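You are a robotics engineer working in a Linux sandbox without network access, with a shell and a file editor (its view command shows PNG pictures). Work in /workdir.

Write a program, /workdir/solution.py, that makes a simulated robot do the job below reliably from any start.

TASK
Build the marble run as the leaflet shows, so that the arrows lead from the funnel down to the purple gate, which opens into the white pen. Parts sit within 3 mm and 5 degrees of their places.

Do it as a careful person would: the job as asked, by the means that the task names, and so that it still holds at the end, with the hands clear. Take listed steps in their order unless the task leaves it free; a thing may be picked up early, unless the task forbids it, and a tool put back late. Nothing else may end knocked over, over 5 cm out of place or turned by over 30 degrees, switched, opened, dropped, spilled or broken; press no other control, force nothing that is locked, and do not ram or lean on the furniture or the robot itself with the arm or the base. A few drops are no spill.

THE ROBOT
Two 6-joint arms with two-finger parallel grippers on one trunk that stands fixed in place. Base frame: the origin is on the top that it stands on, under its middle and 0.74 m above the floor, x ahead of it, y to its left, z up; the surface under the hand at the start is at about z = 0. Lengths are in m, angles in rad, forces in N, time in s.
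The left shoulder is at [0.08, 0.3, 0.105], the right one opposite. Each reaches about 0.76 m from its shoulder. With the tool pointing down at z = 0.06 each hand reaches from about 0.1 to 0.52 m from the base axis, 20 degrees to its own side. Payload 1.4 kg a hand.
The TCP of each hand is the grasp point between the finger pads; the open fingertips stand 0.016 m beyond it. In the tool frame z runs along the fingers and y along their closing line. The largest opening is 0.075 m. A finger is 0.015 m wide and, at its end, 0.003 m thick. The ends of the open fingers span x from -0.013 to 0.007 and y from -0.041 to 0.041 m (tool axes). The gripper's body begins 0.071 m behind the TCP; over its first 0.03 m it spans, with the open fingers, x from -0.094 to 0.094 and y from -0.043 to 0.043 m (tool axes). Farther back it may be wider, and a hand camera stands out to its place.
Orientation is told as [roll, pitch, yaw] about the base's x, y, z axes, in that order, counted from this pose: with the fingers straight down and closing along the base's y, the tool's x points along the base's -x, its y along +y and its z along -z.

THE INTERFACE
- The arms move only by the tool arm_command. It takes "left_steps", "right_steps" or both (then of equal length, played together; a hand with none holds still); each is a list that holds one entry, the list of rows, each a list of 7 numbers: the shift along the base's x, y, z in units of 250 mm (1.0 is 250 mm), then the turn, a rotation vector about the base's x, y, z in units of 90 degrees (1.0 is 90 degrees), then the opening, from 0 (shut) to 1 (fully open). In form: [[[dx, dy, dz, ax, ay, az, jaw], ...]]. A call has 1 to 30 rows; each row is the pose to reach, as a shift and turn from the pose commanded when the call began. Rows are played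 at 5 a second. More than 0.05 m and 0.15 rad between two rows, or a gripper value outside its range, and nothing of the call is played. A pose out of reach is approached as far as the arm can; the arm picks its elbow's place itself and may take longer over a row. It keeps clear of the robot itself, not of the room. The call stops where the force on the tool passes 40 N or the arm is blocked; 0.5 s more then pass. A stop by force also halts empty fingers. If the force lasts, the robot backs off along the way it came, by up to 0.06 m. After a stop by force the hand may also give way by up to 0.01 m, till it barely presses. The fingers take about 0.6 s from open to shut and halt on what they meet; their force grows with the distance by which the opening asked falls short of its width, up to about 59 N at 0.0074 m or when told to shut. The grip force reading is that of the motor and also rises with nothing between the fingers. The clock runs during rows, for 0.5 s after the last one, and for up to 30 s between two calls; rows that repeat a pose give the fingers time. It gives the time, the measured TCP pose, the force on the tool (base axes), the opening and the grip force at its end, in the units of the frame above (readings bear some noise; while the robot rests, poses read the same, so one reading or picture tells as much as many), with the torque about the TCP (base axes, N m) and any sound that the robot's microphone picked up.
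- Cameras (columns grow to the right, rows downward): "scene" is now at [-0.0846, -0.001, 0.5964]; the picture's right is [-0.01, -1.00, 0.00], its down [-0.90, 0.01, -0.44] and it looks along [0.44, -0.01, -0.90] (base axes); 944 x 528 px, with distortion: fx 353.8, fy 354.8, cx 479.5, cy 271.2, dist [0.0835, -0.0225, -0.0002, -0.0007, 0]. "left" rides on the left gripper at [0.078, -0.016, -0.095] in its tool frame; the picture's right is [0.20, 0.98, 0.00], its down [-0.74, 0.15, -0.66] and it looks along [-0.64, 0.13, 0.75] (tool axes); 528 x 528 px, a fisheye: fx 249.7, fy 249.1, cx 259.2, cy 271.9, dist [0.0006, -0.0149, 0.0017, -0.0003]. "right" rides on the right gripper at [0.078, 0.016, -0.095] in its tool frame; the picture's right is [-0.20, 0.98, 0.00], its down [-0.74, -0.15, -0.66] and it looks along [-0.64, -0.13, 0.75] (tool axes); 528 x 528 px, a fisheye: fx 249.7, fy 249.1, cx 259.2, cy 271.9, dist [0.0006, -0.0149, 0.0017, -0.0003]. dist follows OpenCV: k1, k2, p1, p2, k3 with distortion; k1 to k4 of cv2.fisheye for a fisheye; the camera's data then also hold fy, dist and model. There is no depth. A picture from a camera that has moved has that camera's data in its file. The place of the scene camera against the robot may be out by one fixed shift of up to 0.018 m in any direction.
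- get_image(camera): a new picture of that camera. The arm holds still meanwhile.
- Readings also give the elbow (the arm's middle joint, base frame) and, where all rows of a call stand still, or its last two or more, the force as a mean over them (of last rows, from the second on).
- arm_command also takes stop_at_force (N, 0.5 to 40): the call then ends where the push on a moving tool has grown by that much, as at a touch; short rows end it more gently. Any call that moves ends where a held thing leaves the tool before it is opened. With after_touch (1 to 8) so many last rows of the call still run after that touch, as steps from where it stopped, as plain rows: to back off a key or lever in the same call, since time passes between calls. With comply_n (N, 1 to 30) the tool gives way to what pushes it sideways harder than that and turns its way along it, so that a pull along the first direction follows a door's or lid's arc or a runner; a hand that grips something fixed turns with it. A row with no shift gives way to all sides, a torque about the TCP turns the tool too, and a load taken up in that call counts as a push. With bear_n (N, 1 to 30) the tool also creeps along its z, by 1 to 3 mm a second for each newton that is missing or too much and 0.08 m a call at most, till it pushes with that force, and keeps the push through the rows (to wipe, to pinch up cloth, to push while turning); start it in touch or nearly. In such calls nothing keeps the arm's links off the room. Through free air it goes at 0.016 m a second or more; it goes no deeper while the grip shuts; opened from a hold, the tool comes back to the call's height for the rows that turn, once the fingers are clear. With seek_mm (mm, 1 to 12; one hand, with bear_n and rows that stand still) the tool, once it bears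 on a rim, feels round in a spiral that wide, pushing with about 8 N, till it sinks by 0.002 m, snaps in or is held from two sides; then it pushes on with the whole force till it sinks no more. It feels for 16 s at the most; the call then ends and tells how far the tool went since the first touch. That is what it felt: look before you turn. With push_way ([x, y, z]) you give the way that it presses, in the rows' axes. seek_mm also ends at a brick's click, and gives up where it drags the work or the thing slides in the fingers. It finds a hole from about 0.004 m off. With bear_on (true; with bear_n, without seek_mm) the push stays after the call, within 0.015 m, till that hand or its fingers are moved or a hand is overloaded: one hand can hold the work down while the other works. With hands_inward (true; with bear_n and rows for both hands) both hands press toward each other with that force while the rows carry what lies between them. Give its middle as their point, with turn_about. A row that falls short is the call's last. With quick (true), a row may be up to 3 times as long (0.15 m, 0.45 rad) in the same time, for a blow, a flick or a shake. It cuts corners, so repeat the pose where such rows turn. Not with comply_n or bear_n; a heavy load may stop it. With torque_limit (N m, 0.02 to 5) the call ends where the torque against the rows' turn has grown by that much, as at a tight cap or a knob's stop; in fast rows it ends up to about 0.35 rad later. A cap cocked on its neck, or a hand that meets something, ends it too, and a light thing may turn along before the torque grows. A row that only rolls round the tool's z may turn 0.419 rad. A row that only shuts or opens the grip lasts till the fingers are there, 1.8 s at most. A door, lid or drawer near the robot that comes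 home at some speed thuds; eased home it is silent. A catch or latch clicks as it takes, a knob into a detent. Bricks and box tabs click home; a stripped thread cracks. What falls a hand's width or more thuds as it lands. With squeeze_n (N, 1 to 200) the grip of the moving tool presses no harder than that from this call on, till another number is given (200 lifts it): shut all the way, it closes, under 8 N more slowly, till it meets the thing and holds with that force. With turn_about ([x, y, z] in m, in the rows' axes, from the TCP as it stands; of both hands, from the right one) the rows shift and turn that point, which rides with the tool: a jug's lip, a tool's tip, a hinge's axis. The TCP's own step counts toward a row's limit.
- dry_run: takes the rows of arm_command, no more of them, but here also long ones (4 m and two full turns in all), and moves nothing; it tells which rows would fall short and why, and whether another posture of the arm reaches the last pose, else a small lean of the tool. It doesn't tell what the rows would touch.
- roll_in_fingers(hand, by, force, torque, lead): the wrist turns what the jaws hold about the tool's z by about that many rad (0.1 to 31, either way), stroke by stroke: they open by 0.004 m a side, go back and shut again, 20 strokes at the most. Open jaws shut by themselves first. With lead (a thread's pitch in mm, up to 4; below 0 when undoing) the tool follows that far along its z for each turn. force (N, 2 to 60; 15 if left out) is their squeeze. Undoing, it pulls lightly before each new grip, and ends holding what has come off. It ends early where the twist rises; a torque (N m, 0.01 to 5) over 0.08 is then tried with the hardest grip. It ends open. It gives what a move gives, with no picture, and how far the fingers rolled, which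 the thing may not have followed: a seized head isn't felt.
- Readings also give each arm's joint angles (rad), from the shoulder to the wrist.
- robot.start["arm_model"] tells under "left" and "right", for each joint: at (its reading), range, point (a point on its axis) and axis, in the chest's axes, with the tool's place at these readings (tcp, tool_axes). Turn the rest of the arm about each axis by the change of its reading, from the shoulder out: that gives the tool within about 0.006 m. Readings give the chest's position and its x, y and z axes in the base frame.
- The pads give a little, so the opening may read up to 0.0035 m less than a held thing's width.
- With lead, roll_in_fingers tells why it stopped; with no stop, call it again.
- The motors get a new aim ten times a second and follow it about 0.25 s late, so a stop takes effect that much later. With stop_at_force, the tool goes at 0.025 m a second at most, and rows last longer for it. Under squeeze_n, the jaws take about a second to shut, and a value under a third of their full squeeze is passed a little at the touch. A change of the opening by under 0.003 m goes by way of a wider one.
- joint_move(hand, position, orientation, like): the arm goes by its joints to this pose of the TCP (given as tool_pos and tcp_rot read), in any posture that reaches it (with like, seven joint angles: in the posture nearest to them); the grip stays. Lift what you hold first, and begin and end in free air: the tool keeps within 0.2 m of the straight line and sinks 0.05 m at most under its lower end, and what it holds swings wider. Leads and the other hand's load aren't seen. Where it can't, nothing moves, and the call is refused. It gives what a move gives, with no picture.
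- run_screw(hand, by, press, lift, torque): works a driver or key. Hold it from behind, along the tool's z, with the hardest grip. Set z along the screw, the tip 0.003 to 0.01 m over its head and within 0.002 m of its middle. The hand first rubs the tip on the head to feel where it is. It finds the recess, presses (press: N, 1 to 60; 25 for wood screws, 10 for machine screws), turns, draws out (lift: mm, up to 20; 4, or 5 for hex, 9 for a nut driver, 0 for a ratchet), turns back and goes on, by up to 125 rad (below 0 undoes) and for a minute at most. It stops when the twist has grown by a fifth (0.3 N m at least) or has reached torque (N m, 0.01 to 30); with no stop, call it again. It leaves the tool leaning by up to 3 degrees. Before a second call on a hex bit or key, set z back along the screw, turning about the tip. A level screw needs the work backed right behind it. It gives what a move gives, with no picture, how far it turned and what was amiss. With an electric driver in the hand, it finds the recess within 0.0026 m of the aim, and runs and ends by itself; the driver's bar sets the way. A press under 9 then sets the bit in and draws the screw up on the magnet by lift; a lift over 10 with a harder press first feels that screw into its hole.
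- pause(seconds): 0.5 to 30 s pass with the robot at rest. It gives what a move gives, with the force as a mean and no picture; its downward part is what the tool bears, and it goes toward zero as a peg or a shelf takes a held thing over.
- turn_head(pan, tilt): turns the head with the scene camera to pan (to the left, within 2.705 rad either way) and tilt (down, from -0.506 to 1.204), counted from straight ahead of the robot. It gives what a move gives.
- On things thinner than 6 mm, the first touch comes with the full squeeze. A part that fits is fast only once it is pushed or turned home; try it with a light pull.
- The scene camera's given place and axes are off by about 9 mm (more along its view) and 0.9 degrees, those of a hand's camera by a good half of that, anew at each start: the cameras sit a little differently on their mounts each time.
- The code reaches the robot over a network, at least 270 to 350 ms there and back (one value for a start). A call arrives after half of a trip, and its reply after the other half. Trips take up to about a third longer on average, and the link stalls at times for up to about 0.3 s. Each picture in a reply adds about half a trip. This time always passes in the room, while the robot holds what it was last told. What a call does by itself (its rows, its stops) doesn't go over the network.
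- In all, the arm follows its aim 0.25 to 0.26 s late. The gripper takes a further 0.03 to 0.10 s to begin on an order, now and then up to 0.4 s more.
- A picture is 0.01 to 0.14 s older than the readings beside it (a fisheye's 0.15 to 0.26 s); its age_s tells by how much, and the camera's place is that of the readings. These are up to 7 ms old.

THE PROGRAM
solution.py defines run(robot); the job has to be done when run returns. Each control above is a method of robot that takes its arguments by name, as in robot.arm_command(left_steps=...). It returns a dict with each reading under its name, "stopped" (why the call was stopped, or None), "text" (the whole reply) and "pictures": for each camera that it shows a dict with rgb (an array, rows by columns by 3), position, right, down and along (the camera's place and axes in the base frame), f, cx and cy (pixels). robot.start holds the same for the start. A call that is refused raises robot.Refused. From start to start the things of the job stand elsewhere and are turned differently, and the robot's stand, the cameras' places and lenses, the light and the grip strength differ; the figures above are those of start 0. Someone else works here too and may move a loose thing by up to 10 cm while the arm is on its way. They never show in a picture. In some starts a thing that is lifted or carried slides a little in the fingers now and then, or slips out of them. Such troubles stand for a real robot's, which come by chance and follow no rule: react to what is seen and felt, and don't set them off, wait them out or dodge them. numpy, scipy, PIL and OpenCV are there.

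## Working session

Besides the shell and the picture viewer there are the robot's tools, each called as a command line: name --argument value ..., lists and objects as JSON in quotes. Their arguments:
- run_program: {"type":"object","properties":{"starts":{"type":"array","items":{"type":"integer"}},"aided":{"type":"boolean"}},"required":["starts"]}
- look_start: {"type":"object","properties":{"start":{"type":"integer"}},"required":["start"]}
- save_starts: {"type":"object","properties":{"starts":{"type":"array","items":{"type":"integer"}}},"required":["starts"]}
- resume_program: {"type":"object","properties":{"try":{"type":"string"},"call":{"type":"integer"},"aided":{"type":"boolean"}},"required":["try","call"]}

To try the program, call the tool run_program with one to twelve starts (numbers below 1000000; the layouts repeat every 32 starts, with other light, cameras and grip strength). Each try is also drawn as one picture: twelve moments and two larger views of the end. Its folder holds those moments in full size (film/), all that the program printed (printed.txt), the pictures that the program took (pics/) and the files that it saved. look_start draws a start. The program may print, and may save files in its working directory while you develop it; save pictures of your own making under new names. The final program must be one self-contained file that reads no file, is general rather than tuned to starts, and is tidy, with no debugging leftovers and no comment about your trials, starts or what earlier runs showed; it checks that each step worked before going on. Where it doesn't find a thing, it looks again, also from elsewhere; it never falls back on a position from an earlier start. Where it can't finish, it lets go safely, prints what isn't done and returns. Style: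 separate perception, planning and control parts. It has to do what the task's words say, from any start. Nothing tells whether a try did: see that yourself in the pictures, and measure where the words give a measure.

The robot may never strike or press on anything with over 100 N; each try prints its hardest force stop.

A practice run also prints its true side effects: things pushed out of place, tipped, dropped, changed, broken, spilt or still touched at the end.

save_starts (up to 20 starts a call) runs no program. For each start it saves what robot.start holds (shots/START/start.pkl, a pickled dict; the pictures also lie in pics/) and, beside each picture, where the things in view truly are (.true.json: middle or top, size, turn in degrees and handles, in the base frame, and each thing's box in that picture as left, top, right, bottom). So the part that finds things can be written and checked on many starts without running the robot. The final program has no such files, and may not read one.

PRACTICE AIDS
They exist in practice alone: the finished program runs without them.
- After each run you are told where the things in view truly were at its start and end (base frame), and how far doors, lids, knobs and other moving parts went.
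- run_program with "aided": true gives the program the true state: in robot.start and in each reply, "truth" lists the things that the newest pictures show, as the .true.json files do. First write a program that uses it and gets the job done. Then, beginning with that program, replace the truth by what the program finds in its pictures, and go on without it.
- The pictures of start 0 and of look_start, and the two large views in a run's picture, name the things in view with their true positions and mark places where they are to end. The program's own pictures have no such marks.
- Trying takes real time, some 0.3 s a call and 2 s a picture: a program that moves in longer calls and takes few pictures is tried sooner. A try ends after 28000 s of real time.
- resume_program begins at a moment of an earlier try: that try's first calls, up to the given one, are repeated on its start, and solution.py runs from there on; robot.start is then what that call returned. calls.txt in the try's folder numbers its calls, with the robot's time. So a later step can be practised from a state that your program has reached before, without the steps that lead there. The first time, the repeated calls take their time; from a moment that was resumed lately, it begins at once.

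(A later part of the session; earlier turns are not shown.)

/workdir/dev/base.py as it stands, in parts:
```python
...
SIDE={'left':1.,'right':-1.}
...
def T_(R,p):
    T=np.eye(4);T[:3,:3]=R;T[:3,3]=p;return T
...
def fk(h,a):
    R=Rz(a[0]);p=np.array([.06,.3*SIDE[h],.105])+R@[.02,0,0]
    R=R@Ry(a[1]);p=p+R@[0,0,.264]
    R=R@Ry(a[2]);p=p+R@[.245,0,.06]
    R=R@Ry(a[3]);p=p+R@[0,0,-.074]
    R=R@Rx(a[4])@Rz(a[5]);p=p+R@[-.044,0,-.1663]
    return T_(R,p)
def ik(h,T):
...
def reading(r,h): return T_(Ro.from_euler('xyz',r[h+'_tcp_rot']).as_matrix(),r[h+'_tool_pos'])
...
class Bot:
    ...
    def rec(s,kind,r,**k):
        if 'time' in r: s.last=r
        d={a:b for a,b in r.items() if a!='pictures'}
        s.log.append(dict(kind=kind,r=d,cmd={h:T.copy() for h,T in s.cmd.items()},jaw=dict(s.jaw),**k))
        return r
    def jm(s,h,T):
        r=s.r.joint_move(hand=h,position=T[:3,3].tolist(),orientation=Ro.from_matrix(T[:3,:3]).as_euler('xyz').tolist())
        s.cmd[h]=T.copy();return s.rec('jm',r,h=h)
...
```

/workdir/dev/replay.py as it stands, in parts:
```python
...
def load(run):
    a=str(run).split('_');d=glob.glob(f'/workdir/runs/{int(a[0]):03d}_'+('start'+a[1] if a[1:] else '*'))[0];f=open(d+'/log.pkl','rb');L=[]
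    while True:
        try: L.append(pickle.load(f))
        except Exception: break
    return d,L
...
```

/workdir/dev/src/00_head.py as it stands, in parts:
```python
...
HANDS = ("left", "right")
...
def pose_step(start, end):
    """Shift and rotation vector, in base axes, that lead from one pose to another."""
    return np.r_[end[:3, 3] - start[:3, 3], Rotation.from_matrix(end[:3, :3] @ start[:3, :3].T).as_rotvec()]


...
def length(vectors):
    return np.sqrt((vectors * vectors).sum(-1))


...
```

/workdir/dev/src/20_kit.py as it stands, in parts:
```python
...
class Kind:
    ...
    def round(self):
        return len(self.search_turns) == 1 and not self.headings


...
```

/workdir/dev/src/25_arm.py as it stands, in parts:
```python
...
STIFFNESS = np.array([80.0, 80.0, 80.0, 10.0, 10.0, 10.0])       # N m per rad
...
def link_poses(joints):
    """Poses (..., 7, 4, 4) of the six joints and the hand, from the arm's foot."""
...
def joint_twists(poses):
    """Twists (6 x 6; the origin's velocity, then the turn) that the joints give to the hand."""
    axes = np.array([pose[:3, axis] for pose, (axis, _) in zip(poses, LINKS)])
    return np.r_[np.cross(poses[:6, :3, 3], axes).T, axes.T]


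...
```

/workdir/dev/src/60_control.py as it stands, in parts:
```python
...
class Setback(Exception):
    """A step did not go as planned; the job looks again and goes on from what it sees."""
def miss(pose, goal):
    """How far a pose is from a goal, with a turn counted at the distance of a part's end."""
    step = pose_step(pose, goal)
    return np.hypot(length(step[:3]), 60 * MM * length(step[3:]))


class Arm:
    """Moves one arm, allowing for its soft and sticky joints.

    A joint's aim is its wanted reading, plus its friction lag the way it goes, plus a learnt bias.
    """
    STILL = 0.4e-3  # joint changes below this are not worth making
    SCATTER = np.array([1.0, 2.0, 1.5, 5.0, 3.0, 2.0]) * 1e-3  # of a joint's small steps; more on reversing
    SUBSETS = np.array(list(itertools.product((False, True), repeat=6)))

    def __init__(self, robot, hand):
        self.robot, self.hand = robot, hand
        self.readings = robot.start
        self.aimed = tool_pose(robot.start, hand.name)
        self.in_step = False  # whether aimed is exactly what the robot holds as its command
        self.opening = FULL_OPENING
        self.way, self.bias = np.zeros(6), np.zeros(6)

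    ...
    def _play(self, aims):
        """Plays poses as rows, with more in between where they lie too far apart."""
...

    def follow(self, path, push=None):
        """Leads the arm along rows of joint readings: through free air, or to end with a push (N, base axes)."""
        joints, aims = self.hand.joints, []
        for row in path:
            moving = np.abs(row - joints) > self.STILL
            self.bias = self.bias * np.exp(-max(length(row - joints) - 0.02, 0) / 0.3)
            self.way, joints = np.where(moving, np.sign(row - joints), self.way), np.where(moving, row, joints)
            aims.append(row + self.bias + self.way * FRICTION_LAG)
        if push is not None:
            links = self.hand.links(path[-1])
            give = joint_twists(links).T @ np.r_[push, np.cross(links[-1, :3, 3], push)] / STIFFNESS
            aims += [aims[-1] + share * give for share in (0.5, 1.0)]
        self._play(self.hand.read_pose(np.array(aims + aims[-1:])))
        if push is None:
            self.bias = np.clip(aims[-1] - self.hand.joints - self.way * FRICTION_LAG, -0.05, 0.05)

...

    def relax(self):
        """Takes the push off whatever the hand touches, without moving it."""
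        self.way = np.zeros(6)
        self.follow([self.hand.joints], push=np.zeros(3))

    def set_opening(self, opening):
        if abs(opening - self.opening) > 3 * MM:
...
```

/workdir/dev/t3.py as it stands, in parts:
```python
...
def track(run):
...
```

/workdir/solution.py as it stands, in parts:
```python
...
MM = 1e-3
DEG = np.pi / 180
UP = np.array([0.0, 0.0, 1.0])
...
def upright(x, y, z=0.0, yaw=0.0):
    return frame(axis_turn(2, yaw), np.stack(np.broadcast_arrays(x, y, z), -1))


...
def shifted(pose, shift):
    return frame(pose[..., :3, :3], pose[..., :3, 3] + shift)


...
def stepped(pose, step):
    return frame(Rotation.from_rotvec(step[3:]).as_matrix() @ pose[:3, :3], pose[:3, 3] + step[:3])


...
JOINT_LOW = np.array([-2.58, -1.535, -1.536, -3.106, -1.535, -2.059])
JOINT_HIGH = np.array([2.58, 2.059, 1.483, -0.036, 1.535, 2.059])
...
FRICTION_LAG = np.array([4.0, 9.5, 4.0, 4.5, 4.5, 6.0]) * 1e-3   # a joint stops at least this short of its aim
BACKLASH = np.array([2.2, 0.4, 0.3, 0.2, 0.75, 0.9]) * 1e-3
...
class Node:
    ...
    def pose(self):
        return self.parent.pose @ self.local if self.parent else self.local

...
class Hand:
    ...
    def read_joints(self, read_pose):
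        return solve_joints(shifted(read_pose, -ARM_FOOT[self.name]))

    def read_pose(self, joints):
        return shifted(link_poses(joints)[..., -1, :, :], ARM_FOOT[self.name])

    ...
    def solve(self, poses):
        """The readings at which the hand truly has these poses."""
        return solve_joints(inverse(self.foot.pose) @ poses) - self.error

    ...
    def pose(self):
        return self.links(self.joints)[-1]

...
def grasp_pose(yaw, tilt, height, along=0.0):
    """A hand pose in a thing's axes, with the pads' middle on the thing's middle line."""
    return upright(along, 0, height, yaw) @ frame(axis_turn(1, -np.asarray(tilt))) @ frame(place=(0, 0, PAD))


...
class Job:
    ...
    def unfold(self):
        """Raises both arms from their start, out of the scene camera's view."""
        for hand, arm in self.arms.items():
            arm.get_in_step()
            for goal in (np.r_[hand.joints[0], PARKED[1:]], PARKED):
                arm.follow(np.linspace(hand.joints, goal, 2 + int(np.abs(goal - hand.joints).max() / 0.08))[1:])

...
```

```bash
cd /workdir/dev; cat > t4.py <<'E'
from t3 import *
T=track(sys.argv[1]);np.set_printoptions(precision=0,linewidth=200,formatter={'float':lambda x:'%4.0f'%x})
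for t in T:
  if int(sys.argv[2])<=t['i']<=int(sys.argv[3]):
    h=t['h'];o=t['o'];L=link_poses(t['q']);F=np.array(o.get(h+'_mean force',o[h+'_force']));M=np.array(o[h+'_ft_torque'])
    J=joint_twists(L).T
    lagF=-(J@np.r_[F,np.cross(L[-1,:3,3],F)])/STIFFNESS;lag=t['A'][-1]-t['q'];lagM=-(J@np.r_[0,0,0,M])/STIFFNESS
    print(t['i'],len(t['A']),'dA',(t['A'][-1]-t['a0'])[1:4]*1e3,'dQ',(t['q']-t['q0'])[1:4]*1e3,'lag',lag[1:4]*1e3,'lagF',lagF[1:4]*1e3,'lagM',lagM[1:4]*1e3,np.round(o[h+'_joint angles'],3)[[1,3,4]].tolist(),'%.1f'%t['dt'])
print(np.round(t['q'],2).tolist())
E
python3 t4.py 12_0 29 56; python3 t4.py 12_0 158 171
```

```text
29 3 dA [ -25   85  -89] dQ [  -3   69  -76] lag [  -2   -9    1] lagF [   2   11   91] lagM [  -1   -1   -5] [0.733, 1.038, 1.056] 2.2
31 2 dA [   2   -4    9] dQ [   2   -4    6] lag [  -2   -9    4] lagF [  -8   -5   -4] lagM [  -0   -0   -2] [0.735, 1.038, 1.058] 1.8
32 2 dA [   0    8  -14] dQ [  -1    2   -3] lag [  -1   -3   -7] lagF [ -14  -16  -74] lagM [   0    0    1] [0.735, 1.037, 1.056] 1.2
33 2 dA [   0    8   -8] dQ [   1   -2   -3] lag [  -2    7  -12] lagF [   9   16   99] lagM [  -0   -0   -4] [0.733, 1.038, 1.051] 1.3
34 2 dA [  -4    5    5] dQ [  -2   18   -7] lag [  -5   -6   -1] lagF [  -4   -3  -10] lagM [   0    0    1] [0.733, 1.052, 1.047] 1.2
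35 2 dA [   0  -14    0] dQ [   1  -14    7] lag [  -5   -5   -8] lagF [  -6   -7  -35] lagM [  -0   -0   -0] [0.733, 1.04, 1.052] 1.2
36 2 dA [   0   14    0] dQ [   1    7   -2] lag [  -6    2   -6] lagF [  13   25  158] lagM [  -0   -0   -3] [0.733, 1.051, 1.047] 1.2
37 2 dA [  -0  -11    0] dQ [   0   -3    1] lag [  -6   -6   -7] lagF [  -9  -12  -62] lagM [   0    0    3] [0.733, 1.045, 1.051] 1.3
38 2 dA [   0   17  -14] dQ [  -3    4  -10] lag [  -4    7  -11] lagF [   6   12   78] lagM [  -1   -1   -4] [0.733, 1.045, 1.044] 1.2
39 2 dA [  -5    7    4] dQ [   0   16   -6] lag [  -8   -1   -1] lagF [   1   14  119] lagM [  -1   -1   -4] [0.733, 1.063, 1.037] 1.2
40 2 dA [   0    8  -17] dQ [  -1    2   -8] lag [  -7    5   -9] lagF [   6   12   76] lagM [  -1   -1   -5] [0.733, 1.063, 1.03] 1.2
41 3 dA [  27  -53   50] dQ [  10  -42   36] lag [   9   -7    5] lagF [  -5  -13  -90] lagM [   0    0    3] [0.742, 1.023, 1.065] 1.4
43 2 dA [ -18    6    1] dQ [  -1   -2    8] lag [  -9    2   -2] lagF [  -8  -13  -79] lagM [   0    0    3] [0.742, 1.021, 1.072] 1.9
45 2 dA [   1   -5    3] dQ [  -0   -3    3] lag [  -7    1   -2] lagF [ -13  -18 -100] lagM [   0    0    1] [0.742, 1.016, 1.075] 1.9
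46 2 dA [  -0    8  -14] dQ [   1   -2   -4] lag [  -8   10  -12] lagF [  11   14   76] lagM [  -1   -1   -6] [0.742, 1.018, 1.07] 1.3
47 2 dA [  -4    5    4] dQ [  -0   12   -3] lag [ -12    4   -4] lagF [  -9  -11  -49] lagM [   1    1    5] [0.742, 1.028, 1.066] 1.2
48 2 dA [   0  -12    0] dQ [  -3    1    0] lag [  -9   -9   -4] lagF [  -1   -6  -53] lagM [  -0   -0   -2] [0.74, 1.025, 1.07] 1.2
49 2 dA [   0   -4    0] dQ [   0  -15    5] lag [  -9    3   -9] lagF [  -5   -4  -10] lagM [   0    0    3] [0.74, 1.011, 1.073] 1.2
50 2 dA [  -5   16   -0] dQ [  -1   23  -13] lag [ -14   -4    4] lagF [   6   14  101] lagM [  -1   -1   -5] [0.74, 1.033, 1.061] 1.3
51 2 dA [   0    8  -15] dQ [   2   -2    0] lag [ -15    6  -11] lagF [   1    3   27] lagM [  -0   -0   -1] [0.74, 1.033, 1.059] 1.2
52 2 dA [  -0    9  -10] dQ [   1   -1   -6] lag [ -16   16  -14] lagF [  15   20  110] lagM [  -0   -0   -3] [0.74, 1.035, 1.052] 1.2
53 2 dA [  -6    8    4] dQ [ -10   31  -13] lag [ -12   -7    3] lagF [   3   11   79] lagM [  -0   -0   -2] [0.731, 1.063, 1.042] 1.2
54 3 dA [   0  -17    0] dQ [  -0  -13    2] lag [ -12  -12    1] lagF [  -6   -5  -16] lagM [  -0   -0   -4] [0.731, 1.051, 1.044] 1.4
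55 2 dA [  -0   14   -0] dQ [   0    2    3] lag [ -12   -0   -2] lagF [  -5   -6  -31] lagM [   0    0    1] [0.731, 1.051, 1.047] 1.2
56 2 dA [  24  -24   22] dQ [   4  -10   10] lag [   8  -15   10] lagF [ -13  -16  -78] lagM [   0    0    4] [0.731, 1.049, 1.052] 1.3
[0.8, 0.52, -0.15, -0.64, 0.27, 0.78]
158 2 dA [   3   64  -75] dQ [   5   47  -65] lag [   8    2   -1] lagF [   7    3   -5] lagM [  -0   -0   -3] [0.567, 1.312, 0.888] 2.2
159 3 dA [   0    6    4] dQ [   2   16    3] lag [   6   -8    0] lagF [  -6  -14  -83] lagM [   0    0    3] [0.567, 1.332, 0.89] 1.5
160 4 dA [  -0  -21    0] dQ [   0  -22    3] lag [   6   -7   -3] lagF [  -6  -12  -72] lagM [   1    1    4] [0.567, 1.309, 0.892] 1.6
161 3 dA [   0   15    0] dQ [   1    1   -0] lag [   4    7   -3] lagF [   1   -1  -11] lagM [   0    0    1] [0.569, 1.311, 0.892] 1.4
162 2 dA [   0    5    0] dQ [  -0    9   -1] lag [   5    4   -2] lagF [   8   11   53] lagM [  -0   -0   -4] [0.567, 1.318, 0.892] 1.3
164 2 dA [  -1    1   -1] dQ [  -1    2   -1] lag [   4    3   -2] lagF [   5    5   20] lagM [  -0   -0   -4] [0.569, 1.318, 0.892] 1.9
165 2 dA [   0  -11   -0] dQ [   0   -0   -2] lag [   4   -8   -0] lagF [   0   -4  -34] lagM [  -0   -0   -3] [0.567, 1.318, 0.89] 1.3
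166 2 dA [   7   -4    0] dQ [   0    0   -0] lag [  12  -12    0] lagF [  -2   -3  -14] lagM [  -0   -0   -3] [0.569, 1.318, 0.89] 1.2
167 2 dA [   7   -3   -0] dQ [   6   -5    3] lag [  12  -10   -3] lagF [  -4  -17 -115] lagM [   0    0    2] [0.574, 1.312, 0.894] 1.2
168 2 dA [   5    0    0] dQ [   3   -0   -0] lag [  14  -10   -3] lagF [ -11  -17  -92] lagM [   0    0    2] [0.579, 1.312, 0.892] 1.2
169 2 dA [   5   -0    0] dQ [   5   -1    0] lag [  13   -9   -3] lagF [  -5  -13  -83] lagM [  -0   -0   -3] [0.583, 1.312, 0.892] 1.3
170 2 dA [   4   -0    0] dQ [   4   -1   -2] lag [  14   -8   -1] lagF [  -5  -10  -58] lagM [   1    1    6] [0.586, 1.312, 0.89] 1.2
171 2 dA [   5    0   -0] dQ [   7    1   -2] lag [  11   -8    2] lagF [  -9  -17  -95] lagM [   0    0    2] [0.595, 1.311, 0.89] 1.2
[0.8, 0.52, -0.15, -0.64, 0.27, 0.78]
```

```bash
cd /workdir/dev; cat > ikfit.py <<'E'
from t3 import *
import math
def fkJ(q):
    # planar j1,j2,j3 only (r,z,pitch) with the others fixed
    pass
def seqs():
    out=[]
    for run in('12_0','12_5','10_0','10_5'):
        T=track(run)
        for h in HANDS:
            S=[t for t in T if t['h']==h];out.append(S)
    o=pickle.load(open('/workdir/runs/011_start0/out.pkl','rb'));S=[];pa=None
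    for tag,t,A,q,j in o:
        if pa is not None and np.abs(A-pa).max()<1e-6: S[-1]['q']=q if not tag.startswith('x') else S[-1]['q'];pq=q;continue
        S.append(dict(A=np.array([A]),a0=A if pa is None else pa,q0=q if pa is None else pq,q=q,i=-1));pa,pq=A,q
    out.append(S);return out
if __name__=='__main__':
    D=seqs();pickle.dump([[{k:t[k] for k in('A','a0','q0','q','i')} for t in S] for S in D],open('/tmp/D.pkl','wb'))
    rows=[]
    for S in D:
        for p,t in zip(S,S[1:]):
            dA=t['A'][-1]-t['a0']
            if np.abs(dA).max()<.03 and np.abs(t['A'][-1]-t['q']).max()<.035 and np.abs(dA).max()>1e-5:
                c=pose_step(link_poses(t['a0'])[-1],link_poses(t['A'][-1])[-1]);m=pose_step(link_poses(t['q0'])[-1],link_poses(t['q'])[-1])
                F=lambda t:np.array(t['o'][t['h']+'_force']) if 'o' in t else np.zeros(3)
                rows.append((length(c[:3])*1e3,length(c[3:])*1e3,length(m[:3])*1e3,length(F(t)-F(p)),t['q'][2]))
    R=np.array(rows);print(len(R))
    for lo,hi in((0,.5),(.5,1),(1,1.5),(1.5,2),(2,2.5),(2.5,3),(3,4),(4,6),(6,20)):
        for a,b in((0,6),(6,12),(12,50)):
            k=(R[:,0]>lo)&(R[:,0]<=hi)&(R[:,1]>a)&(R[:,1]<=b)
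            if k.sum(): print(lo,hi,'rot',a,b,'n',k.sum(),'moved',np.percentile(R[k,2],[10,50,90]).round(1),'dF',np.percentile(R[k,3],[10,50,90]).round(1))
E
python3 ikfit.py; which gcc g++ cc; python3 -c "import numba" 
```

```text
731
0 0.5 rot 0 6 n 1 moved [0.4 0.4 0.4] dF [4.1 4.1 4.1]
0 0.5 rot 6 12 n 4 moved [0.5 0.7 1.3] dF [0.6 1.4 2.1]
0.5 1 rot 0 6 n 26 moved [0.1 1.4 3. ] dF [0.  0.6 2.3]
0.5 1 rot 6 12 n 8 moved [0.3 0.9 1.5] dF [0.6 1.4 3. ]
0.5 1 rot 12 50 n 14 moved [0.6 1.  1.9] dF [1.1 1.8 7.2]
1 1.5 rot 0 6 n 46 moved [0.2 1.  2.3] dF [0.  1.  2.8]
1 1.5 rot 6 12 n 18 moved [0.4 1.5 2.9] dF [0.6 1.4 3. ]
1 1.5 rot 12 50 n 23 moved [0.4 1.  2.3] dF [1.  1.8 4.8]
1.5 2 rot 0 6 n 48 moved [0.2 1.1 2.5] dF [0.  1.3 2.9]
1.5 2 rot 6 12 n 41 moved [0.4 1.7 3.5] dF [0.9 1.5 3. ]
1.5 2 rot 12 50 n 20 moved [0.5 1.2 3.9] dF [0.9 2.5 5.1]
2 2.5 rot 0 6 n 34 moved [0.3 1.6 3.5] dF [0.  1.1 4.6]
2 2.5 rot 6 12 n 50 moved [0.3 1.2 3.2] dF [0.9 2.1 5.4]
2 2.5 rot 12 50 n 41 moved [0.5 1.5 2.8] dF [0.9 1.8 4.2]
2.5 3 rot 0 6 n 3 moved [0.4 0.7 2.1] dF [1.8 2.  2.5]
2.5 3 rot 6 12 n 34 moved [0.6 2.3 4.1] dF [0.  1.2 4.6]
2.5 3 rot 12 50 n 13 moved [1.3 2.2 4.9] dF [1.4 2.1 3.9]
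3 4 rot 0 6 n 4 moved [1.7 2.3 3.2] dF [1.7 2.5 3.9]
3 4 rot 6 12 n 12 moved [0.4 1.2 3.2] dF [1.1 2.1 3. ]
3 4 rot 12 50 n 40 moved [0.5 1.7 4.2] dF [1.1 2.4 5.2]
4 6 rot 0 6 n 4 moved [2.  2.6 4.7] dF [2.7 4.4 5.9]
4 6 rot 6 12 n 20 moved [0.7 2.5 5.6] dF [1.2 2.3 5. ]
4 6 rot 12 50 n 102 moved [0.6 1.9 4.2] dF [1.5 3.  6.6]
6 20 rot 0 6 n 1 moved [3.3 3.3 3.3] dF [4.4 4.4 4.4]
6 20 rot 6 12 n 18 moved [0.5 1.5 6.8] dF [1.2 2.7 8.8]
6 20 rot 12 50 n 101 moved [0.9 2.3 6.3] dF [1.1 3.4 7. ]which: no gcc in (/usr/local/sbin:/usr/local/bin:/usr/sbin:/usr/bin:/sbin:/bin)
which: no g++ in (/usr/local/sbin:/usr/local/bin:/usr/sbin:/usr/bin:/sbin:/bin)
which: no cc in (/usr/local/sbin:/usr/local/bin:/usr/sbin:/usr/bin:/sbin:/bin)
Traceback (most recent call last):
  File "<string>", line 1, in <module>
    import numba
ModuleNotFoundError: No module named 'numba'
```

```bash
cd /workdir/dev; python3 t2.py 12_5 0 1000 2>&1 > /tmp/t5.txt; grep -c lower_on /tmp/t5.txt; grep "straight/seat\|straight/let_go" /tmp/t5.txt | cut -c1-140 | head -50
```

```text
347
45 r straight/seat 5  rel[-0.2  0.8 -1.1] lean0.2 F [-0.  2. 19.] lag [ -9.  29.  51. -93.  -4.  -2.] w42.7  
50 r straight/let_go 6  rel[-0.  0.  0.] lean0.0 F [-1.  0. -2.] lag [ -6.  -6. -17.  11.   1.  10.] w73.7  
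76 r straight/seat 5  rel[ 0.8  0.4 -1.9] lean0.1 F [ 1.  1. 19.] lag [ -3.  53.  48. -90.  -3.  -6.] w42.4  
81 r straight/let_go 5  rel[-0.  0. -0.] lean0.0 F [ 0.  0. -2.] lag [ -4. -11. -13.   6.   0.   6.] w73.5  
117 r straight/seat 5  rel[ 0.9 -0.5 -2.7] lean0.5 yaw0.1 F [ 0. -0. 17.] lag [ -3.  73.  52. -51. -54.  -9.] w42.7  
122 r straight/let_go 6  rel[0. 0. 0.] lean0.0 yaw-0.2 F [ 1.  0. -1.] lag [ -0. -17.  -8.   4.   2.   3.] w73.9  
172 l straight/seat 5  rel[-1.3  2.4 -3.3] lean0.5 F [ 2. -1. 19.] lag [ -4. 111.  53.  97. -12.  -6.] w42.8  
177 l straight/let_go 5  rel[ 0.  0. -0.] lean0.0 F [ 0. -0. -2.] lag [ -0. -10. -30.  21.  -3.  -2.] w73.8  
202 r straight/seat 5  rel[-0.6 -0.2 -1.6] lean0.1 yaw0.0 F [ 2.  2. 18.] lag [-1. 58. 53. -2. -4. -3.] w27.4  
207 r straight/let_go 5  rel[-0. -0.  0.] lean0.0 yaw0.0 F [ 0. -1. -2.] lag [ -7.  -8. -10.   1.   4.   5.] w58.1  
269 l straight/seat 2  rel[ 0.4  2.1 14.1] lean1.0 F [-2.  3. -1.] lag [  6.  10. -17.   5.  -4.  -5.] w42.8  
294 l straight/seat 5  rel[-0.4  2.9 -3. ] lean0.5 F [ 1. -2. 18.] lag [ 3. 69. 63. 86. -4. 10.] w42.8  
299 l straight/let_go 6  rel[ 0.  0. -0.] lean0.0 F [-0.  0. -2.] lag [  1. -13. -10.   5.  -5.  -3.] w73.6  
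331 l straight/seat 3  rel[ 0.3 -0.1 12.9] lean0.6 yaw0.3 F [-0.  3. -2.] lag [  0.   9. -30.  17.   7.  -5.] w27.6  
350 l straight/seat 3  rel[-0.2  0.7 17. ] lean0.5 yaw0.7 F [-2.  4. -2.] lag [  3.   7. -22.   9.   5.  -4.] w27.6  
366 l straight/seat 3  rel[ 2.5  0.4 18.1] lean1.6 yaw0.4 F [-2.  4. -3.] lag [  1.  13. -22.   9.   4.  -3.] w27.6  
410 l straight/seat 2  rel[ 0.3  0.8 19.6] lean2.0 yaw0.3 F [-2.  4. -3.] lag [ 3. -3.  5. -2.  8. -1.] w27.6  
447 l straight/seat 3  rel[-1.4 -0.4 17.2] lean1.6 yaw0.6 F [-1.  5. -3.] lag [  2.  12. -24.  17.   6.  -2.] w27.6  
466 l straight/seat 5  rel[-2.4  0.2 -2.7] lean0.6 yaw-0.2 F [ 1. -2. 20.] lag [ -4.  98.  57.  45. -78.   8.] w27.6  
471 l straight/let_go 3  rel[0. 0. 0.] lean0.0 yaw0.0 F [-1.  6. -2.] lag [-4. 10. -7.  3.  9.  6.] w58.2  
521 l straight/seat 5  rel[ 0.4  3.4 -3.7] lean1.3 F [-2.  2. 15.] lag [  3.  84.  79. 154.  -9.   1.] w42.7  
526 l straight/let_go 6  rel[0. 0. 0.] lean0.0 F [-0.  1. -4.] lag [ -3.  -9. -19.  13.   3.   2.] w73.7  
556 l straight/seat 3  rel[-0.6  2.5 14. ] lean1.4 yaw-0.0 F [-1.  2. -2.] lag [  2.   7. -19.  -0.   2.  -4.] w27.1  
579 l straight/seat 5  rel[-0.6  5.6 -5.7] lean1.7 yaw0.3 F [ 0. -3. 19.] lag [ -1.  81.  93. 220. -18.  14.] w27.1  
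582 l straight/seat 4  rel[-1.8  2.3 11.9] lean0.4 yaw0.0 F [-1.  3. -2.] lag [  3.   4. -13.   9.  -7.  -5.] w27.1  
606 l straight/seat 5  rel[ 0.4  5.3 -5.6] lean1.8 yaw-0.1 F [ 0. -1. 20.] lag [ -3.  80.  90. 202.  -8.   3.] w27.1  
609 l straight/seat 4  rel[-1.8  1.6 12.8] lean0.1 yaw-0.2 F [-2.  2. -2.] lag [ -2.   7. -18.   4.   3.  -7.] w27.1  
628 l straight/seat 2  rel[-0.3  2.8 17.2] lean0.6 yaw0.3 F [-4.  5. -5.] lag [ -3.   4. -17.  -1.   4.  -4.] w27.1  
658 l straight/seat 3  rel[-1.1 -1.1 20.3] lean0.7 yaw0.1 F [-2.  2. -2.] lag [  6.   7. -11.  -7. -11.  -8.] w27.1  
684 l straight/seat 3  rel[ 0.7 -3.3 17.3] lean1.5 yaw0.1 F [-1.  2. -3.] lag [ 4. -5. -7. -4. -1. -8.] w27.1  
```

```bash
cd /workdir/dev; cat base.py > ../solution.py; cat >> ../solution.py <<'E'
def run(robot):
    b=Bot(robot);out=[]
    try: go(b,out)
    finally: pickle.dump(out,open('out.pkl','wb'))
def go(b,out):
    h='right';b.cmd={k:reading(b.last,k) for k in SIDE};b.jm(h,reading(b.last,h))
    def note(tag): out.append((tag,b.last['time'],ik(h,b.cmd[h]),ik(h,reading(b.last,h)),b.last[h+'_joint angles'],b.last.get(h+'_mean force',b.last[h+'_force']),b.last[h+'_ft_torque']))
    def rows(tag,qs): b.rows(h,[fk(h,q) for q in qs]+[fk(h,qs[-1])]*3);note(tag)
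    a=np.array([0.,.66,-.56,-.45,0,0]);E=np.eye(6)*1e-3
    b.go(h,fk(h,PARK:=[0,-.5,-.35,-.25,0,0]));b.go(h,fk(h,a));note('arrive')
    for _ in range(3): rows('same',[a])
    for k in [*range(1,16),*range(14,-1,-1)]: rows('j2',[a+k*E[2]])
    T=fk(h,a)
    def rad(d,z=0): return ik(h,T_(T[:3,:3],T[:3,3]+[d*1e-3,0,z*1e-3]))
    for k in [*range(1,13),*range(11,-1,-1)]: rows('rad',[rad(k*.5)])
    for _ in range(5): rows('kick5',[a+60*E[5],a])
    for _ in range(5): rows('kick1',[a-12*E[1],a])
    for _ in range(4): rows('up',[rad(0,10)]);rows('down',[a])
    for k in (0,0,1,2,3,4,5,4,3,2,1,0): b.jm(h,fk(h,rad(k)));b.rec('p',b.r.pause(seconds=.5));note('jm')
E
```

```text
(no output)
```

run_program --starts '[0]' --aided true

```text
start 0: the program ran to its end; ended at 158 s after 102 calls; force stops 0; side effects: none; picture: runs/013_start0/film.png
truly, at the start (base frame, m): marble run board middle [0.409, 0.011, 0.016], turned -90.0 degrees; purple gate middle [0.108, -0.06, 0.025], turned 97.0 degrees; blue chute middle [0.23, -0.31, 0.025], turned -85.0 degrees; green chute middle [0.481, 0.296, 0.025], turned -90.0 degrees; yellow chute middle [0.427, -0.27, 0.025], turned -99.0 degrees; red chute middle [0.369, 0.327, 0.025], turned -83.0 degrees; tower tube middle [0.252, 0.074, 0.025], turned -151.0 degrees; tower tube middle [0.232, 0.314, 0.025], turned -108.0 degrees; tower tube middle [0.3, 0.188, 0.025], turned -142.0 degrees; tower tube middle [0.281, 0.525, 0.025], turned -119.0 degrees; tower tube middle [0.333, -0.289, 0.025], turned 19.0 degrees; tower tube middle [0.584, -0.241, 0.025], turned 7.0 degrees; marble funnel middle [0.368, -0.533, 0.021], turned 22.0 degrees; tower roof middle [0.424, 0.513, 0.021], turned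 10.0 degrees; tower roof middle [0.309, -0.374, 0.021], turned -176.0 degrees; marble middle [0.629, -0.33, 0.012], turned -90.0 degrees
truly, at the end (base frame, m): marble run board middle [0.409, 0.011, 0.016], turned -90.0 degrees; purple gate middle [0.108, -0.06, 0.025], turned 97.0 degrees; blue chute middle [0.23, -0.31, 0.025], turned -85.0 degrees; green chute middle [0.481, 0.296, 0.025], turned -90.0 degrees; yellow chute middle [0.427, -0.27, 0.025], turned -99.0 degrees; red chute middle [0.369, 0.327, 0.025], turned -83.0 degrees; tower tube middle [0.252, 0.074, 0.025], turned -151.0 degrees; tower tube middle [0.232, 0.314, 0.025], turned -108.0 degrees; tower tube middle [0.3, 0.188, 0.025], turned -142.0 degrees; tower tube middle [0.281, 0.525, 0.025], turned -119.0 degrees; tower tube middle [0.333, -0.289, 0.025], turned 19.0 degrees; tower tube middle [0.505, -0.264, 0.025], turned 8.0 degrees; marble funnel middle [0.368, -0.533, 0.021], turned 22.0 degrees; tower roof middle [0.424, 0.513, 0.021], turned 10.0 degrees; tower roof middle [0.309, -0.374, 0.021], turned -176.0 degrees; marble middle [0.629, -0.33, 0.012], turned -90.0 degrees
```

```bash
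cd /workdir/dev; cat > t5.py <<'E'
from lib import *
np.set_printoptions(linewidth=200,formatter={'float':lambda x:'%5.1f'%x})
o=pickle.load(open(glob.glob(f'/workdir/runs/{int(sys.argv[1]):03d}_*/out.pkl')[0],'rb'));a=o[0][2]
for tag,t,A,q,j,F,M in o:
    L=link_poses(q);l=-(joint_twists(L).T@np.r_[F,np.cross(L[-1,:3,3],F)]);l=(l[1:3]-l[3])/80
    print(tag.ljust(6),'aim',(A-a)[1:4]*1e3,'q',(q-a)[1:4]*1e3,'lag',l*1e3,'My%3.0f'%(M[1]*100),'hid',(q[1:3]+l-A[1:3])*1e3,'xz',(L[-1,:3,3]-link_poses(A)[-1,:3,3])[::2]*1e3)
E
python3 t5.py 13
```

```text
arrive aim [  0.0   0.0   0.0] q [-16.1  22.5  -0.4] lag [  7.4  -6.5] My  3 hid [ -8.6  16.0] xz [ -4.6   0.7]
same   aim [ -0.0   0.0  -0.0] q [-15.5  21.7  -0.1] lag [  3.9  -2.5] My  1 hid [-11.6  19.1] xz [ -4.5   0.7]
same   aim [ -0.0   0.0  -0.0] q [-17.6  25.3  -3.7] lag [  4.3  -2.3] My  6 hid [-13.3  23.0] xz [ -4.4   0.7]
same   aim [ -0.0   0.0  -0.0] q [-17.0  24.0  -3.0] lag [  4.2  -2.0] My  4 hid [-12.8  21.9] xz [ -4.3   0.8]
j2     aim [ -0.0   1.0  -0.0] q [-16.5  23.1  -2.6] lag [  3.3  -2.3] My  2 hid [-13.2  19.8] xz [ -4.0   1.1]
j2     aim [ -0.0   2.0  -0.0] q [ -9.4  12.3  -2.0] lag [  5.5  -2.0] My -2 hid [ -3.9   8.3] xz [ -1.7   1.3]
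j2     aim [ -0.0   3.0  -0.0] q [ -9.6   9.1  -0.5] lag [  4.7  -3.4] My -1 hid [ -5.0   2.7] xz [ -1.2   2.6]
j2     aim [ -0.0   4.0  -0.0] q [ -9.1   8.2  -0.1] lag [  3.5  -1.1] My -1 hid [ -5.6   3.1] xz [ -0.9   2.9]
j2     aim [ -0.0   5.0  -0.0] q [ -9.1   8.2  -0.1] lag [  3.4  -2.2] My -3 hid [ -5.7   1.0] xz [ -0.7   3.2]
j2     aim [ -0.0   6.0  -0.0] q [-10.7  11.1  -3.5] lag [  2.0   1.5] My  1 hid [ -8.6   6.6] xz [ -0.3   3.5]
j2     aim [ -0.0   7.0  -0.0] q [-10.7  11.7  -3.9] lag [  2.5   2.6] My  6 hid [ -8.2   7.3] xz [ -0.0   3.7]
j2     aim [ -0.0   8.0  -0.0] q [ -8.2   7.5  -0.4] lag [  3.9   0.8] My  0 hid [ -4.3   0.3] xz [  0.2   3.8]
j2     aim [ -0.0   9.0  -0.0] q [ -8.2   7.5  -0.4] lag [  5.0   1.2] My -2 hid [ -3.2  -0.3] xz [  0.4   4.1]
j2     aim [ -0.0  10.0  -0.0] q [ -8.3   8.1  -0.8] lag [  2.7   1.8] My  3 hid [ -5.6  -0.1] xz [  0.6   4.3]
j2     aim [ -0.0  11.0  -0.0] q [ -7.9  13.3  -2.3] lag [  3.8   1.9] My -1 hid [ -4.1   4.1] xz [  0.1   3.0]
j2     aim [ -0.0  12.0  -0.0] q [ -8.0  13.8  -2.8] lag [  3.5   0.2] My  3 hid [ -4.5   2.0] xz [  0.3   3.2]
j2     aim [ -0.0  13.0  -0.0] q [ -8.7  17.2  -4.5] lag [  0.6   1.2] My  1 hid [ -8.1   5.4] xz [  0.2   2.9]
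j2     aim [ -0.0  14.0  -0.0] q [ -9.2  18.0  -4.8] lag [  2.0   3.2] My  1 hid [ -7.2   7.3] xz [  0.3   3.2]
j2     aim [ -0.0  15.0  -0.0] q [ -8.6  18.6  -4.1] lag [  2.3   1.8] My -5 hid [ -6.2   5.4] xz [  0.2   3.0]
j2     aim [ -0.0  14.0  -0.0] q [ -8.6  18.6  -4.1] lag [  2.2   1.3] My  1 hid [ -6.3   5.9] xz [  0.0   2.7]
j2     aim [ -0.0  13.0  -0.0] q [ -7.6  17.2  -1.5] lag [  2.8  -2.0] My  1 hid [ -4.8   2.2] xz [ -0.5   2.3]
j2     aim [ -0.0  12.0  -0.0] q [ -7.3  15.1   0.2] lag [  3.2  -2.7] My -3 hid [ -4.1   0.4] xz [ -0.7   2.4]
j2     aim [ -0.0  11.0  -0.0] q [ -6.9  12.8   0.2] lag [  6.5  -4.0] My -3 hid [ -0.4  -2.2] xz [ -0.4   2.6]
j2     aim [ -0.0  10.0  -0.0] q [ -5.3  10.1   1.2] lag [  5.8  -3.1] My -4 hid [  0.5  -3.0] xz [ -0.3   2.3]
j2     aim [ -0.0   9.0  -0.0] q [ -5.3   9.6   1.6] lag [  3.9  -3.0] My -3 hid [ -1.4  -2.4] xz [ -0.5   2.1]
j2     aim [ -0.0   8.0  -0.0] q [ -5.1   8.8   0.2] lag [  1.7   1.2] My -4 hid [ -3.3   2.0] xz [ -0.2   2.0]
j2     aim [ -0.0   7.0  -0.0] q [ -5.2   9.4  -0.2] lag [  2.3   0.7] My -2 hid [ -2.8   3.1] xz [ -0.4   1.7]
j2     aim [ -0.0   6.0  -0.0] q [ -5.2   9.4  -0.2] lag [  0.5  -0.4] My  0 hid [ -4.6   3.0] xz [ -0.7   1.4]
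j2     aim [ -0.0   5.0  -0.0] q [ -4.8   9.5  -0.8] lag [  3.0  -3.6] My  1 hid [ -1.7   0.9] xz [ -0.8   0.9]
j2     aim [ -0.0   4.0  -0.0] q [ -4.8   9.5  -0.8] lag [  2.7  -3.0] My  0 hid [ -2.1   2.5] xz [ -1.0   0.6]
j2     aim [ -0.0   3.0  -0.0] q [ -5.5  10.4  -2.0] lag [  3.5  -2.5] My  1 hid [ -2.0   4.9] xz [ -1.1   0.4]
j2     aim [ -0.0   2.0  -0.0] q [ -4.9   9.0  -1.2] lag [  2.8  -1.0] My  3 hid [ -2.0   6.0] xz [ -1.2   0.2]
j2     aim [ -0.0   1.0  -0.0] q [ -4.9   9.0  -1.2] lag [  3.5  -0.8] My  0 hid [ -1.4   7.2] xz [ -1.4  -0.1]
j2     aim [ -0.0   0.0  -0.0] q [ -3.1   0.3   1.7] lag [  4.3  -3.1] My -2 hid [  1.3  -2.8] xz [ -0.5   1.2]
rad    aim [  2.7  -4.4   1.8] q [ -2.4  -1.1   2.5] lag [  4.6  -2.5] My -5 hid [ -0.6   0.8] xz [ -0.9   1.3]
rad    aim [  5.4  -8.9   3.5] q [ -1.9  -2.0   2.9] lag [  3.0  -2.9] My  2 hid [ -4.3   4.1] xz [ -1.3   1.3]
rad    aim [  8.1 -13.4   5.3] q [  0.3  -9.1   4.8] lag [  5.1  -4.5] My -3 hid [ -2.7  -0.2] xz [ -0.8   2.3]
rad    aim [ 10.9 -18.0   7.1] q [  2.5 -15.3   6.8] lag [  7.3  -4.0] My -6 hid [ -1.0  -1.3] xz [ -0.5   3.0]
rad    aim [ 13.6 -22.5   8.9] q [  3.1 -16.2   7.1] lag [  5.1  -3.2] My -7 hid [ -5.5   3.1] xz [ -0.9   3.0]
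rad    aim [ 16.4 -27.1  10.7] q [  6.4 -21.3   6.9] lag [  6.0  -4.5] My -8 hid [ -4.0   1.3] xz [ -0.3   3.0]
rad    aim [ 19.1 -31.7  12.6] q [ 13.5 -35.1  13.6] lag [  7.4  -3.4] My -5 hid [  1.7  -6.8] xz [  0.4   3.5]
rad    aim [ 21.9 -36.4  14.4] q [ 14.1 -36.0  14.0] lag [  6.2  -2.4] My -3 hid [ -1.7  -2.1] xz [  0.0   3.5]
rad    aim [ 24.7 -41.0  16.3] q [ 14.1 -36.0  14.0] lag [  5.0  -3.0] My  0 hid [ -5.7   2.0] xz [ -0.5   3.5]
rad    aim [ 27.5 -45.7  18.2] q [ 17.7 -43.3  17.6] lag [  5.9  -4.1] My -1 hid [ -4.0  -1.7] xz [ -0.4   3.8]
rad    aim [ 30.4 -50.5  20.1] q [ 18.3 -44.2  18.0] lag [  4.5  -3.5] My -3 hid [ -7.6   2.7] xz [ -0.8   3.8]
rad    aim [ 33.2 -55.2  22.0] q [ 22.9 -47.5  16.6] lag [  5.6  -3.7] My -5 hid [ -4.8   4.1] xz [ -0.3   2.7]
rad    aim [ 30.4 -50.5  20.1] q [ 23.4 -48.4  17.0] lag [  5.1  -2.8] My -5 hid [ -1.8  -0.7] xz [  0.3   2.7]
rad    aim [ 27.5 -45.7  18.2] q [ 23.5 -49.0  17.5] lag [  2.7  -0.1] My -2 hid [ -1.3  -3.3] xz [  0.8   2.8]
rad    aim [ 24.7 -41.0  16.3] q [ 23.5 -49.0  17.5] lag [  2.9  -0.7] My -3 hid [  1.7  -8.6] xz [  1.3   2.8]
rad    aim [ 21.9 -36.4  14.4] q [ 22.9 -48.0  17.1] lag [ -1.3   1.2] My -3 hid [ -0.3 -10.5] xz [  1.7   2.8]
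rad    aim [ 19.1 -31.7  12.6] q [ 22.9 -47.5  16.6] lag [  0.9   1.7] My  0 hid [  4.6 -14.1] xz [  2.2   2.7]
rad    aim [ 16.4 -27.1  10.7] q [ 25.9 -46.8  21.9] lag [ -2.7   2.2] My  0 hid [  6.8 -17.4] xz [  1.3   0.9]
rad    aim [ 13.6 -22.5   8.9] q [ 25.9 -37.9  22.0] lag [ -3.2   2.5] My  2 hid [  9.1 -12.9] xz [  0.0  -1.7]
rad    aim [ 10.9 -18.0   7.1] q [ 22.3 -22.3  14.9] lag [ -6.1   2.8] My  5 hid [  5.4  -1.5] xz [ -1.0  -4.3]
rad    aim [  8.1 -13.4   5.3] q [ 21.8 -21.3  14.5] lag [ -5.2   1.9] My  6 hid [  8.5  -6.0] xz [ -0.6  -4.3]
rad    aim [  5.4  -8.9   3.5] q [ 21.8 -21.3  14.5] lag [ -5.5   3.0] My  3 hid [ 10.9  -9.4] xz [ -0.1  -4.3]
rad    aim [  2.7  -4.4   1.8] q [ 21.2 -20.4  14.2] lag [ -5.1   2.4] My  2 hid [ 13.4 -13.6] xz [  0.3  -4.3]
rad    aim [ -0.0   0.0  -0.0] q [ 21.2 -20.4  14.2] lag [ -6.4   1.6] My  4 hid [ 14.8 -18.8] xz [  0.8  -4.3]
kick5  aim [ -0.0   0.0  -0.0] q [ 17.0  -4.1   5.2] lag [ -4.6  -0.4] My -2 hid [ 12.3  -4.6] xz [ -0.4  -6.7]
kick5  aim [ -0.0   0.0  -0.0] q [ 14.4   0.0   1.6] lag [ -5.5  -1.1] My  1 hid [  8.9  -1.1] xz [ -0.4  -6.6]
kick5  aim [ -0.0   0.0  -0.0] q [ 14.1  -1.1   3.0] lag [ -7.5   2.1] My  0 hid [  6.6   1.1] xz [ -0.5  -6.2]
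kick5  aim [ -0.0   0.0  -0.0] q [ 13.1   0.2   2.7] lag [ -5.3  -1.6] My  3 hid [  7.7  -1.4] xz [ -0.7  -6.1]
kick5  aim [ -0.0   0.0  -0.0] q [ 13.1  -0.3   3.1] lag [ -5.8  -0.7] My  3 hid [  7.3  -1.0] xz [ -0.7  -6.0]
kick1  aim [ -0.0   0.0  -0.0] q [ 10.3   0.5  -0.8] lag [ -7.0   2.4] My  1 hid [  3.4   2.9] xz [  0.1  -4.8]
kick1  aim [ -0.0   0.0  -0.0] q [ 11.0  -1.5   0.4] lag [ -5.1  -1.3] My  2 hid [  5.9  -2.8] xz [  0.2  -4.6]
kick1  aim [ -0.0   0.0  -0.0] q [  9.0   1.3  -2.4] lag [ -1.5  -5.1] My -3 hid [  7.6  -3.8] xz [  0.3  -4.4]
kick1  aim [ -0.0   0.0  -0.0] q [  6.8   2.9  -3.7] lag [ -1.8  -0.7] My -4 hid [  5.1   2.2] xz [  0.3  -3.8]
kick1  aim [ -0.0   0.0  -0.0] q [  8.1  -0.7   0.6] lag [ -3.4  -1.6] My  0 hid [  4.7  -2.3] xz [  0.0  -3.5]
up     aim [  9.1 -55.2  46.1] q [  8.4 -37.7  34.3] lag [ -2.8  -5.3] My -2 hid [ -3.5  12.3] xz [ -0.6  -4.3]
down   aim [ -0.0   0.0  -0.0] q [  8.1  -4.2   6.1] lag [ -5.4   3.2] My  5 hid [  2.6  -1.0] xz [ -0.6  -2.7]
up     aim [  9.1 -55.2  46.1] q [  9.3 -33.0  33.8] lag [  0.5  -4.3] My -2 hid [  0.6  17.9] xz [ -1.4  -6.0]
down   aim [ -0.0   0.0  -0.0] q [  5.5   9.7  -2.1] lag [ -7.0   2.9] My  0 hid [ -1.6  12.6] xz [ -1.5  -5.2]
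up     aim [  9.1 -55.2  46.1] q [  6.6 -25.5  30.0] lag [ -1.9  -6.1] My -2 hid [ -4.5  23.6] xz [ -2.0  -6.8]
down   aim [ -0.0   0.0  -0.0] q [  4.7  -2.1   1.4] lag [ -2.4   4.3] My  7 hid [  2.3   2.2] xz [  0.1  -1.6]
up     aim [  9.1 -55.2  46.1] q [  4.5 -28.0  31.5] lag [  0.5  -5.5] My  0 hid [ -4.2  21.7] xz [ -1.9  -5.2]
down   aim [ -0.0   0.0  -0.0] q [  5.6  -0.6   3.0] lag [ -5.9   2.7] My  5 hid [ -0.3   2.1] xz [ -0.6  -2.5]
jm     aim [ -0.0   0.0  -0.0] q [  5.6  -0.5   3.0] lag [ -2.9   0.0] My  2 hid [  2.6  -0.5] xz [ -0.6  -2.5]
jm     aim [ -0.0   0.0  -0.0] q [  5.6  -0.5   3.0] lag [ -1.4   0.2] My  2 hid [  4.1  -0.4] xz [ -0.6  -2.5]
jm     aim [  5.4  -8.9   3.5] q [  6.1  -1.4   3.3] lag [  0.8  -2.2] My  3 hid [  1.5   5.3] xz [ -1.5  -2.5]
jm     aim [ 10.9 -18.0   7.1] q [  5.9  -6.9   3.0] lag [  2.8  -3.2] My -2 hid [ -2.2   7.8] xz [ -1.3  -0.8]
jm     aim [ 16.4 -27.1  10.7] q [  6.3 -12.8   3.5] lag [  2.5  -3.8] My -3 hid [ -7.6  10.5] xz [ -1.2   0.7]
jm     aim [ 21.9 -36.4  14.4] q [  8.9 -21.9   5.0] lag [  3.7  -4.3] My -4 hid [ -9.3  10.1] xz [ -0.7   2.1]
jm     aim [ 27.5 -45.7  18.2] q [ 13.9 -35.7  10.8] lag [  5.9  -2.7] My -5 hid [ -7.7   7.4] xz [ -0.3   3.6]
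jm     aim [ 21.9 -36.4  14.4] q [ 14.0 -36.2  11.2] lag [  3.5   0.2] My  0 hid [ -4.4   0.3] xz [  0.7   3.7]
jm     aim [ 16.4 -27.1  10.7] q [ 14.0 -34.1  11.1] lag [ -0.2   1.8] My  0 hid [ -2.6  -5.2] xz [  1.3   3.1]
jm     aim [ 10.9 -18.0   7.1] q [ 16.0 -31.8  13.8] lag [ -1.7   2.3] My  4 hid [  3.4 -11.5] xz [  1.2   1.4]
jm     aim [  5.4  -8.9   3.5] q [ 13.0 -20.5  10.5] lag [ -2.3   2.7] My  2 hid [  5.3  -8.9] xz [  0.7  -0.4]
jm     aim [ -0.0   0.0  -0.0] q [ 13.7  -8.2   9.6] lag [ -6.1   0.5] My  2 hid [  7.5  -7.8] xz [ -0.6  -4.2]
```

```bash
cd /workdir/dev; python3 - <<'E'
p='src/60_control.py';s=open(p).read()
i=s.index('    def follow(self');j=s.index('    def relax(self')
s=s[:i]+'''    def follow(self, path, push=np.zeros(3), shakes=0, settle=0):
        """Leads the arm along rows of joint readings; push is a force (base axes) to end with.

        The robot stops solving for its joints within 2 mm of an aim. Shaking the aim, by less than
        the joints' friction, makes it solve again: shakes times for each row, and settle more at the end.
        """
        joints, aims = self.hand.joints, []
        for index, row in enumerate(path, 1):
            moving = np.abs(row - joints) > self.STILL
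            self.way, joints = np.where(moving, np.sign(row - joints), self.way), np.where(moving, row, joints)
            aim = row + self.way * FRICTION_LAG
            aims += [aim] + [aim - self.SHAKE * np.where(self.way < 0, -1, 1), aim] * (shakes + settle * (index == len(path)))
        if push.any():
            links = self.hand.links(path[-1])
            give = joint_twists(links).T @ np.r_[push, np.cross(links[-1, :3, 3], push)] / STIFFNESS
            aims += [aims[-1] + share * give for share in (0.5, 1.0)]
        self._play(self.hand.read_pose(np.array(aims + aims[-1:])))

    def straight(self, goal, stride=15 * MM, **manner):
        """Takes the hand straight to a true pose."""
        hand, start = self.hand, self.hand.pose
        step, count = pose_step(start, goal), 1 + int(miss(start, goal) / stride)
        path = hand.solve(np.array([stepped(start, step * (i + 1) / count) for i in range(count)]))
        if not (np.minimum(path - JOINT_LOW, JOINT_HIGH - path) > 0).all():
            raise Setback(f"the {hand.name} hand cannot go straight to its aim")
        self.follow(path + hand.slack - np.clip(hand.slack - (path - hand.joints), -BACKLASH, BACKLASH), **manner)

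'''+s[j:]
s=s.replace('''    SCATTER = np.array([1.0, 2.0, 1.5, 5.0, 3.0, 2.0]) * 1e-3  # of a joint's small steps; more on reversing
    SUBSETS = np.array(list(itertools.product((False, True), repeat=6)))
''','''    SHAKE = np.array([6.0, 12.0, 0, 0, 0, 0]) * 1e-3
''').replace('self.way, self.bias = np.zeros(6), np.zeros(6)','self.way = np.zeros(6)').replace(', push=np.zeros(3))\n\n    def set','),\n\n    def set').replace('self.follow([self.hand.joints]),','self.follow([self.hand.joints])')
s=s.replace('''    """Moves one arm, allowing for its soft and sticky joints.

    A joint's aim is its wanted reading, plus its friction lag the way it goes, plus a learnt bias.
    """''','''    """Moves one arm, allowing for its soft and sticky joints."""''')
open(p,'w').write(s)
E
cat src/*.py > ../solution.py; cat >> ../solution.py <<'E'
import pickle
def run(robot):
    job=Job(robot);job.unfold();h=job.world.hands['right'];arm=job.arms[h];out=[];rng=np.random.default_rng(1)
    def note(tag,goal): out.append((name,var,tag,pose_step(goal,h.pose),h.joints.copy(),h.read_joints(arm.aimed)-h.joints,arm.way.copy()))
    for name,(x,z,tilt,yaw) in dict(far=(.55,.11,18,0),mid=(.43,.11,15,.6),near=(.3,.11,0,-.5),high=(.47,.22,30,.3)).items():
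        P=upright(x,-.32,0,yaw)@grasp_pose(0.,tilt*DEG,z)
        g=h.solve(shifted(P,.02*UP));arm.follow(np.linspace(h.joints,g,25)[1:])
        for rep in range(4):
          for var,(sh,se) in enumerate(((0,0),(0,3),(1,2))):
            Q=shifted(P,np.r_[rng.normal(0,.002,2),0])
            arm.straight(shifted(Q,np.r_[rng.normal(0,.003,2),.018]))
            arm.straight(Q,settle=se);note('hover',Q)
            Q=shifted(Q,np.r_[rng.normal(0,.0008,2),0])
            arm.straight(Q,settle=se);note('again',Q)
            Q=shifted(Q,-.006*UP)
            arm.straight(Q,2.1*MM,shakes=sh,settle=se*0);note('down',Q)
        pickle.dump(out,open('out.pkl','wb'))
E
cat > t6.py <<'E'
from lib import *
np.set_printoptions(linewidth=200,formatter={'float':lambda x:'%5.1f'%x})
o=[x for f in glob.glob(f'/workdir/runs/{int(sys.argv[1]):03d}_*/out.pkl') for x in pickle.load(open(f,'rb'))]
for name in dict.fromkeys(x[0] for x in o):
    print(name,[x[4] for x in o if x[0]==name][0])
    for tag in dict.fromkeys(x[2] for x in o):
        print(' ',tag.ljust(6),' | '.join(f"{E.mean(0)} sd{E.std(0)}" for var in sorted({x[1] for x in o}) for E in [np.array([x[3][:3]*1e3 for x in o if x[:3]==(name,var,tag)])]))
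for j in range(6): print(j,[(w,np.round([np.mean(v),np.std(v)],1).tolist()) for w in(-1,1) for v in [[x[5][j]*1e3 for x in o if x[6][j]==w and x[1]>0]]])
E
```

```text
(no output)
```

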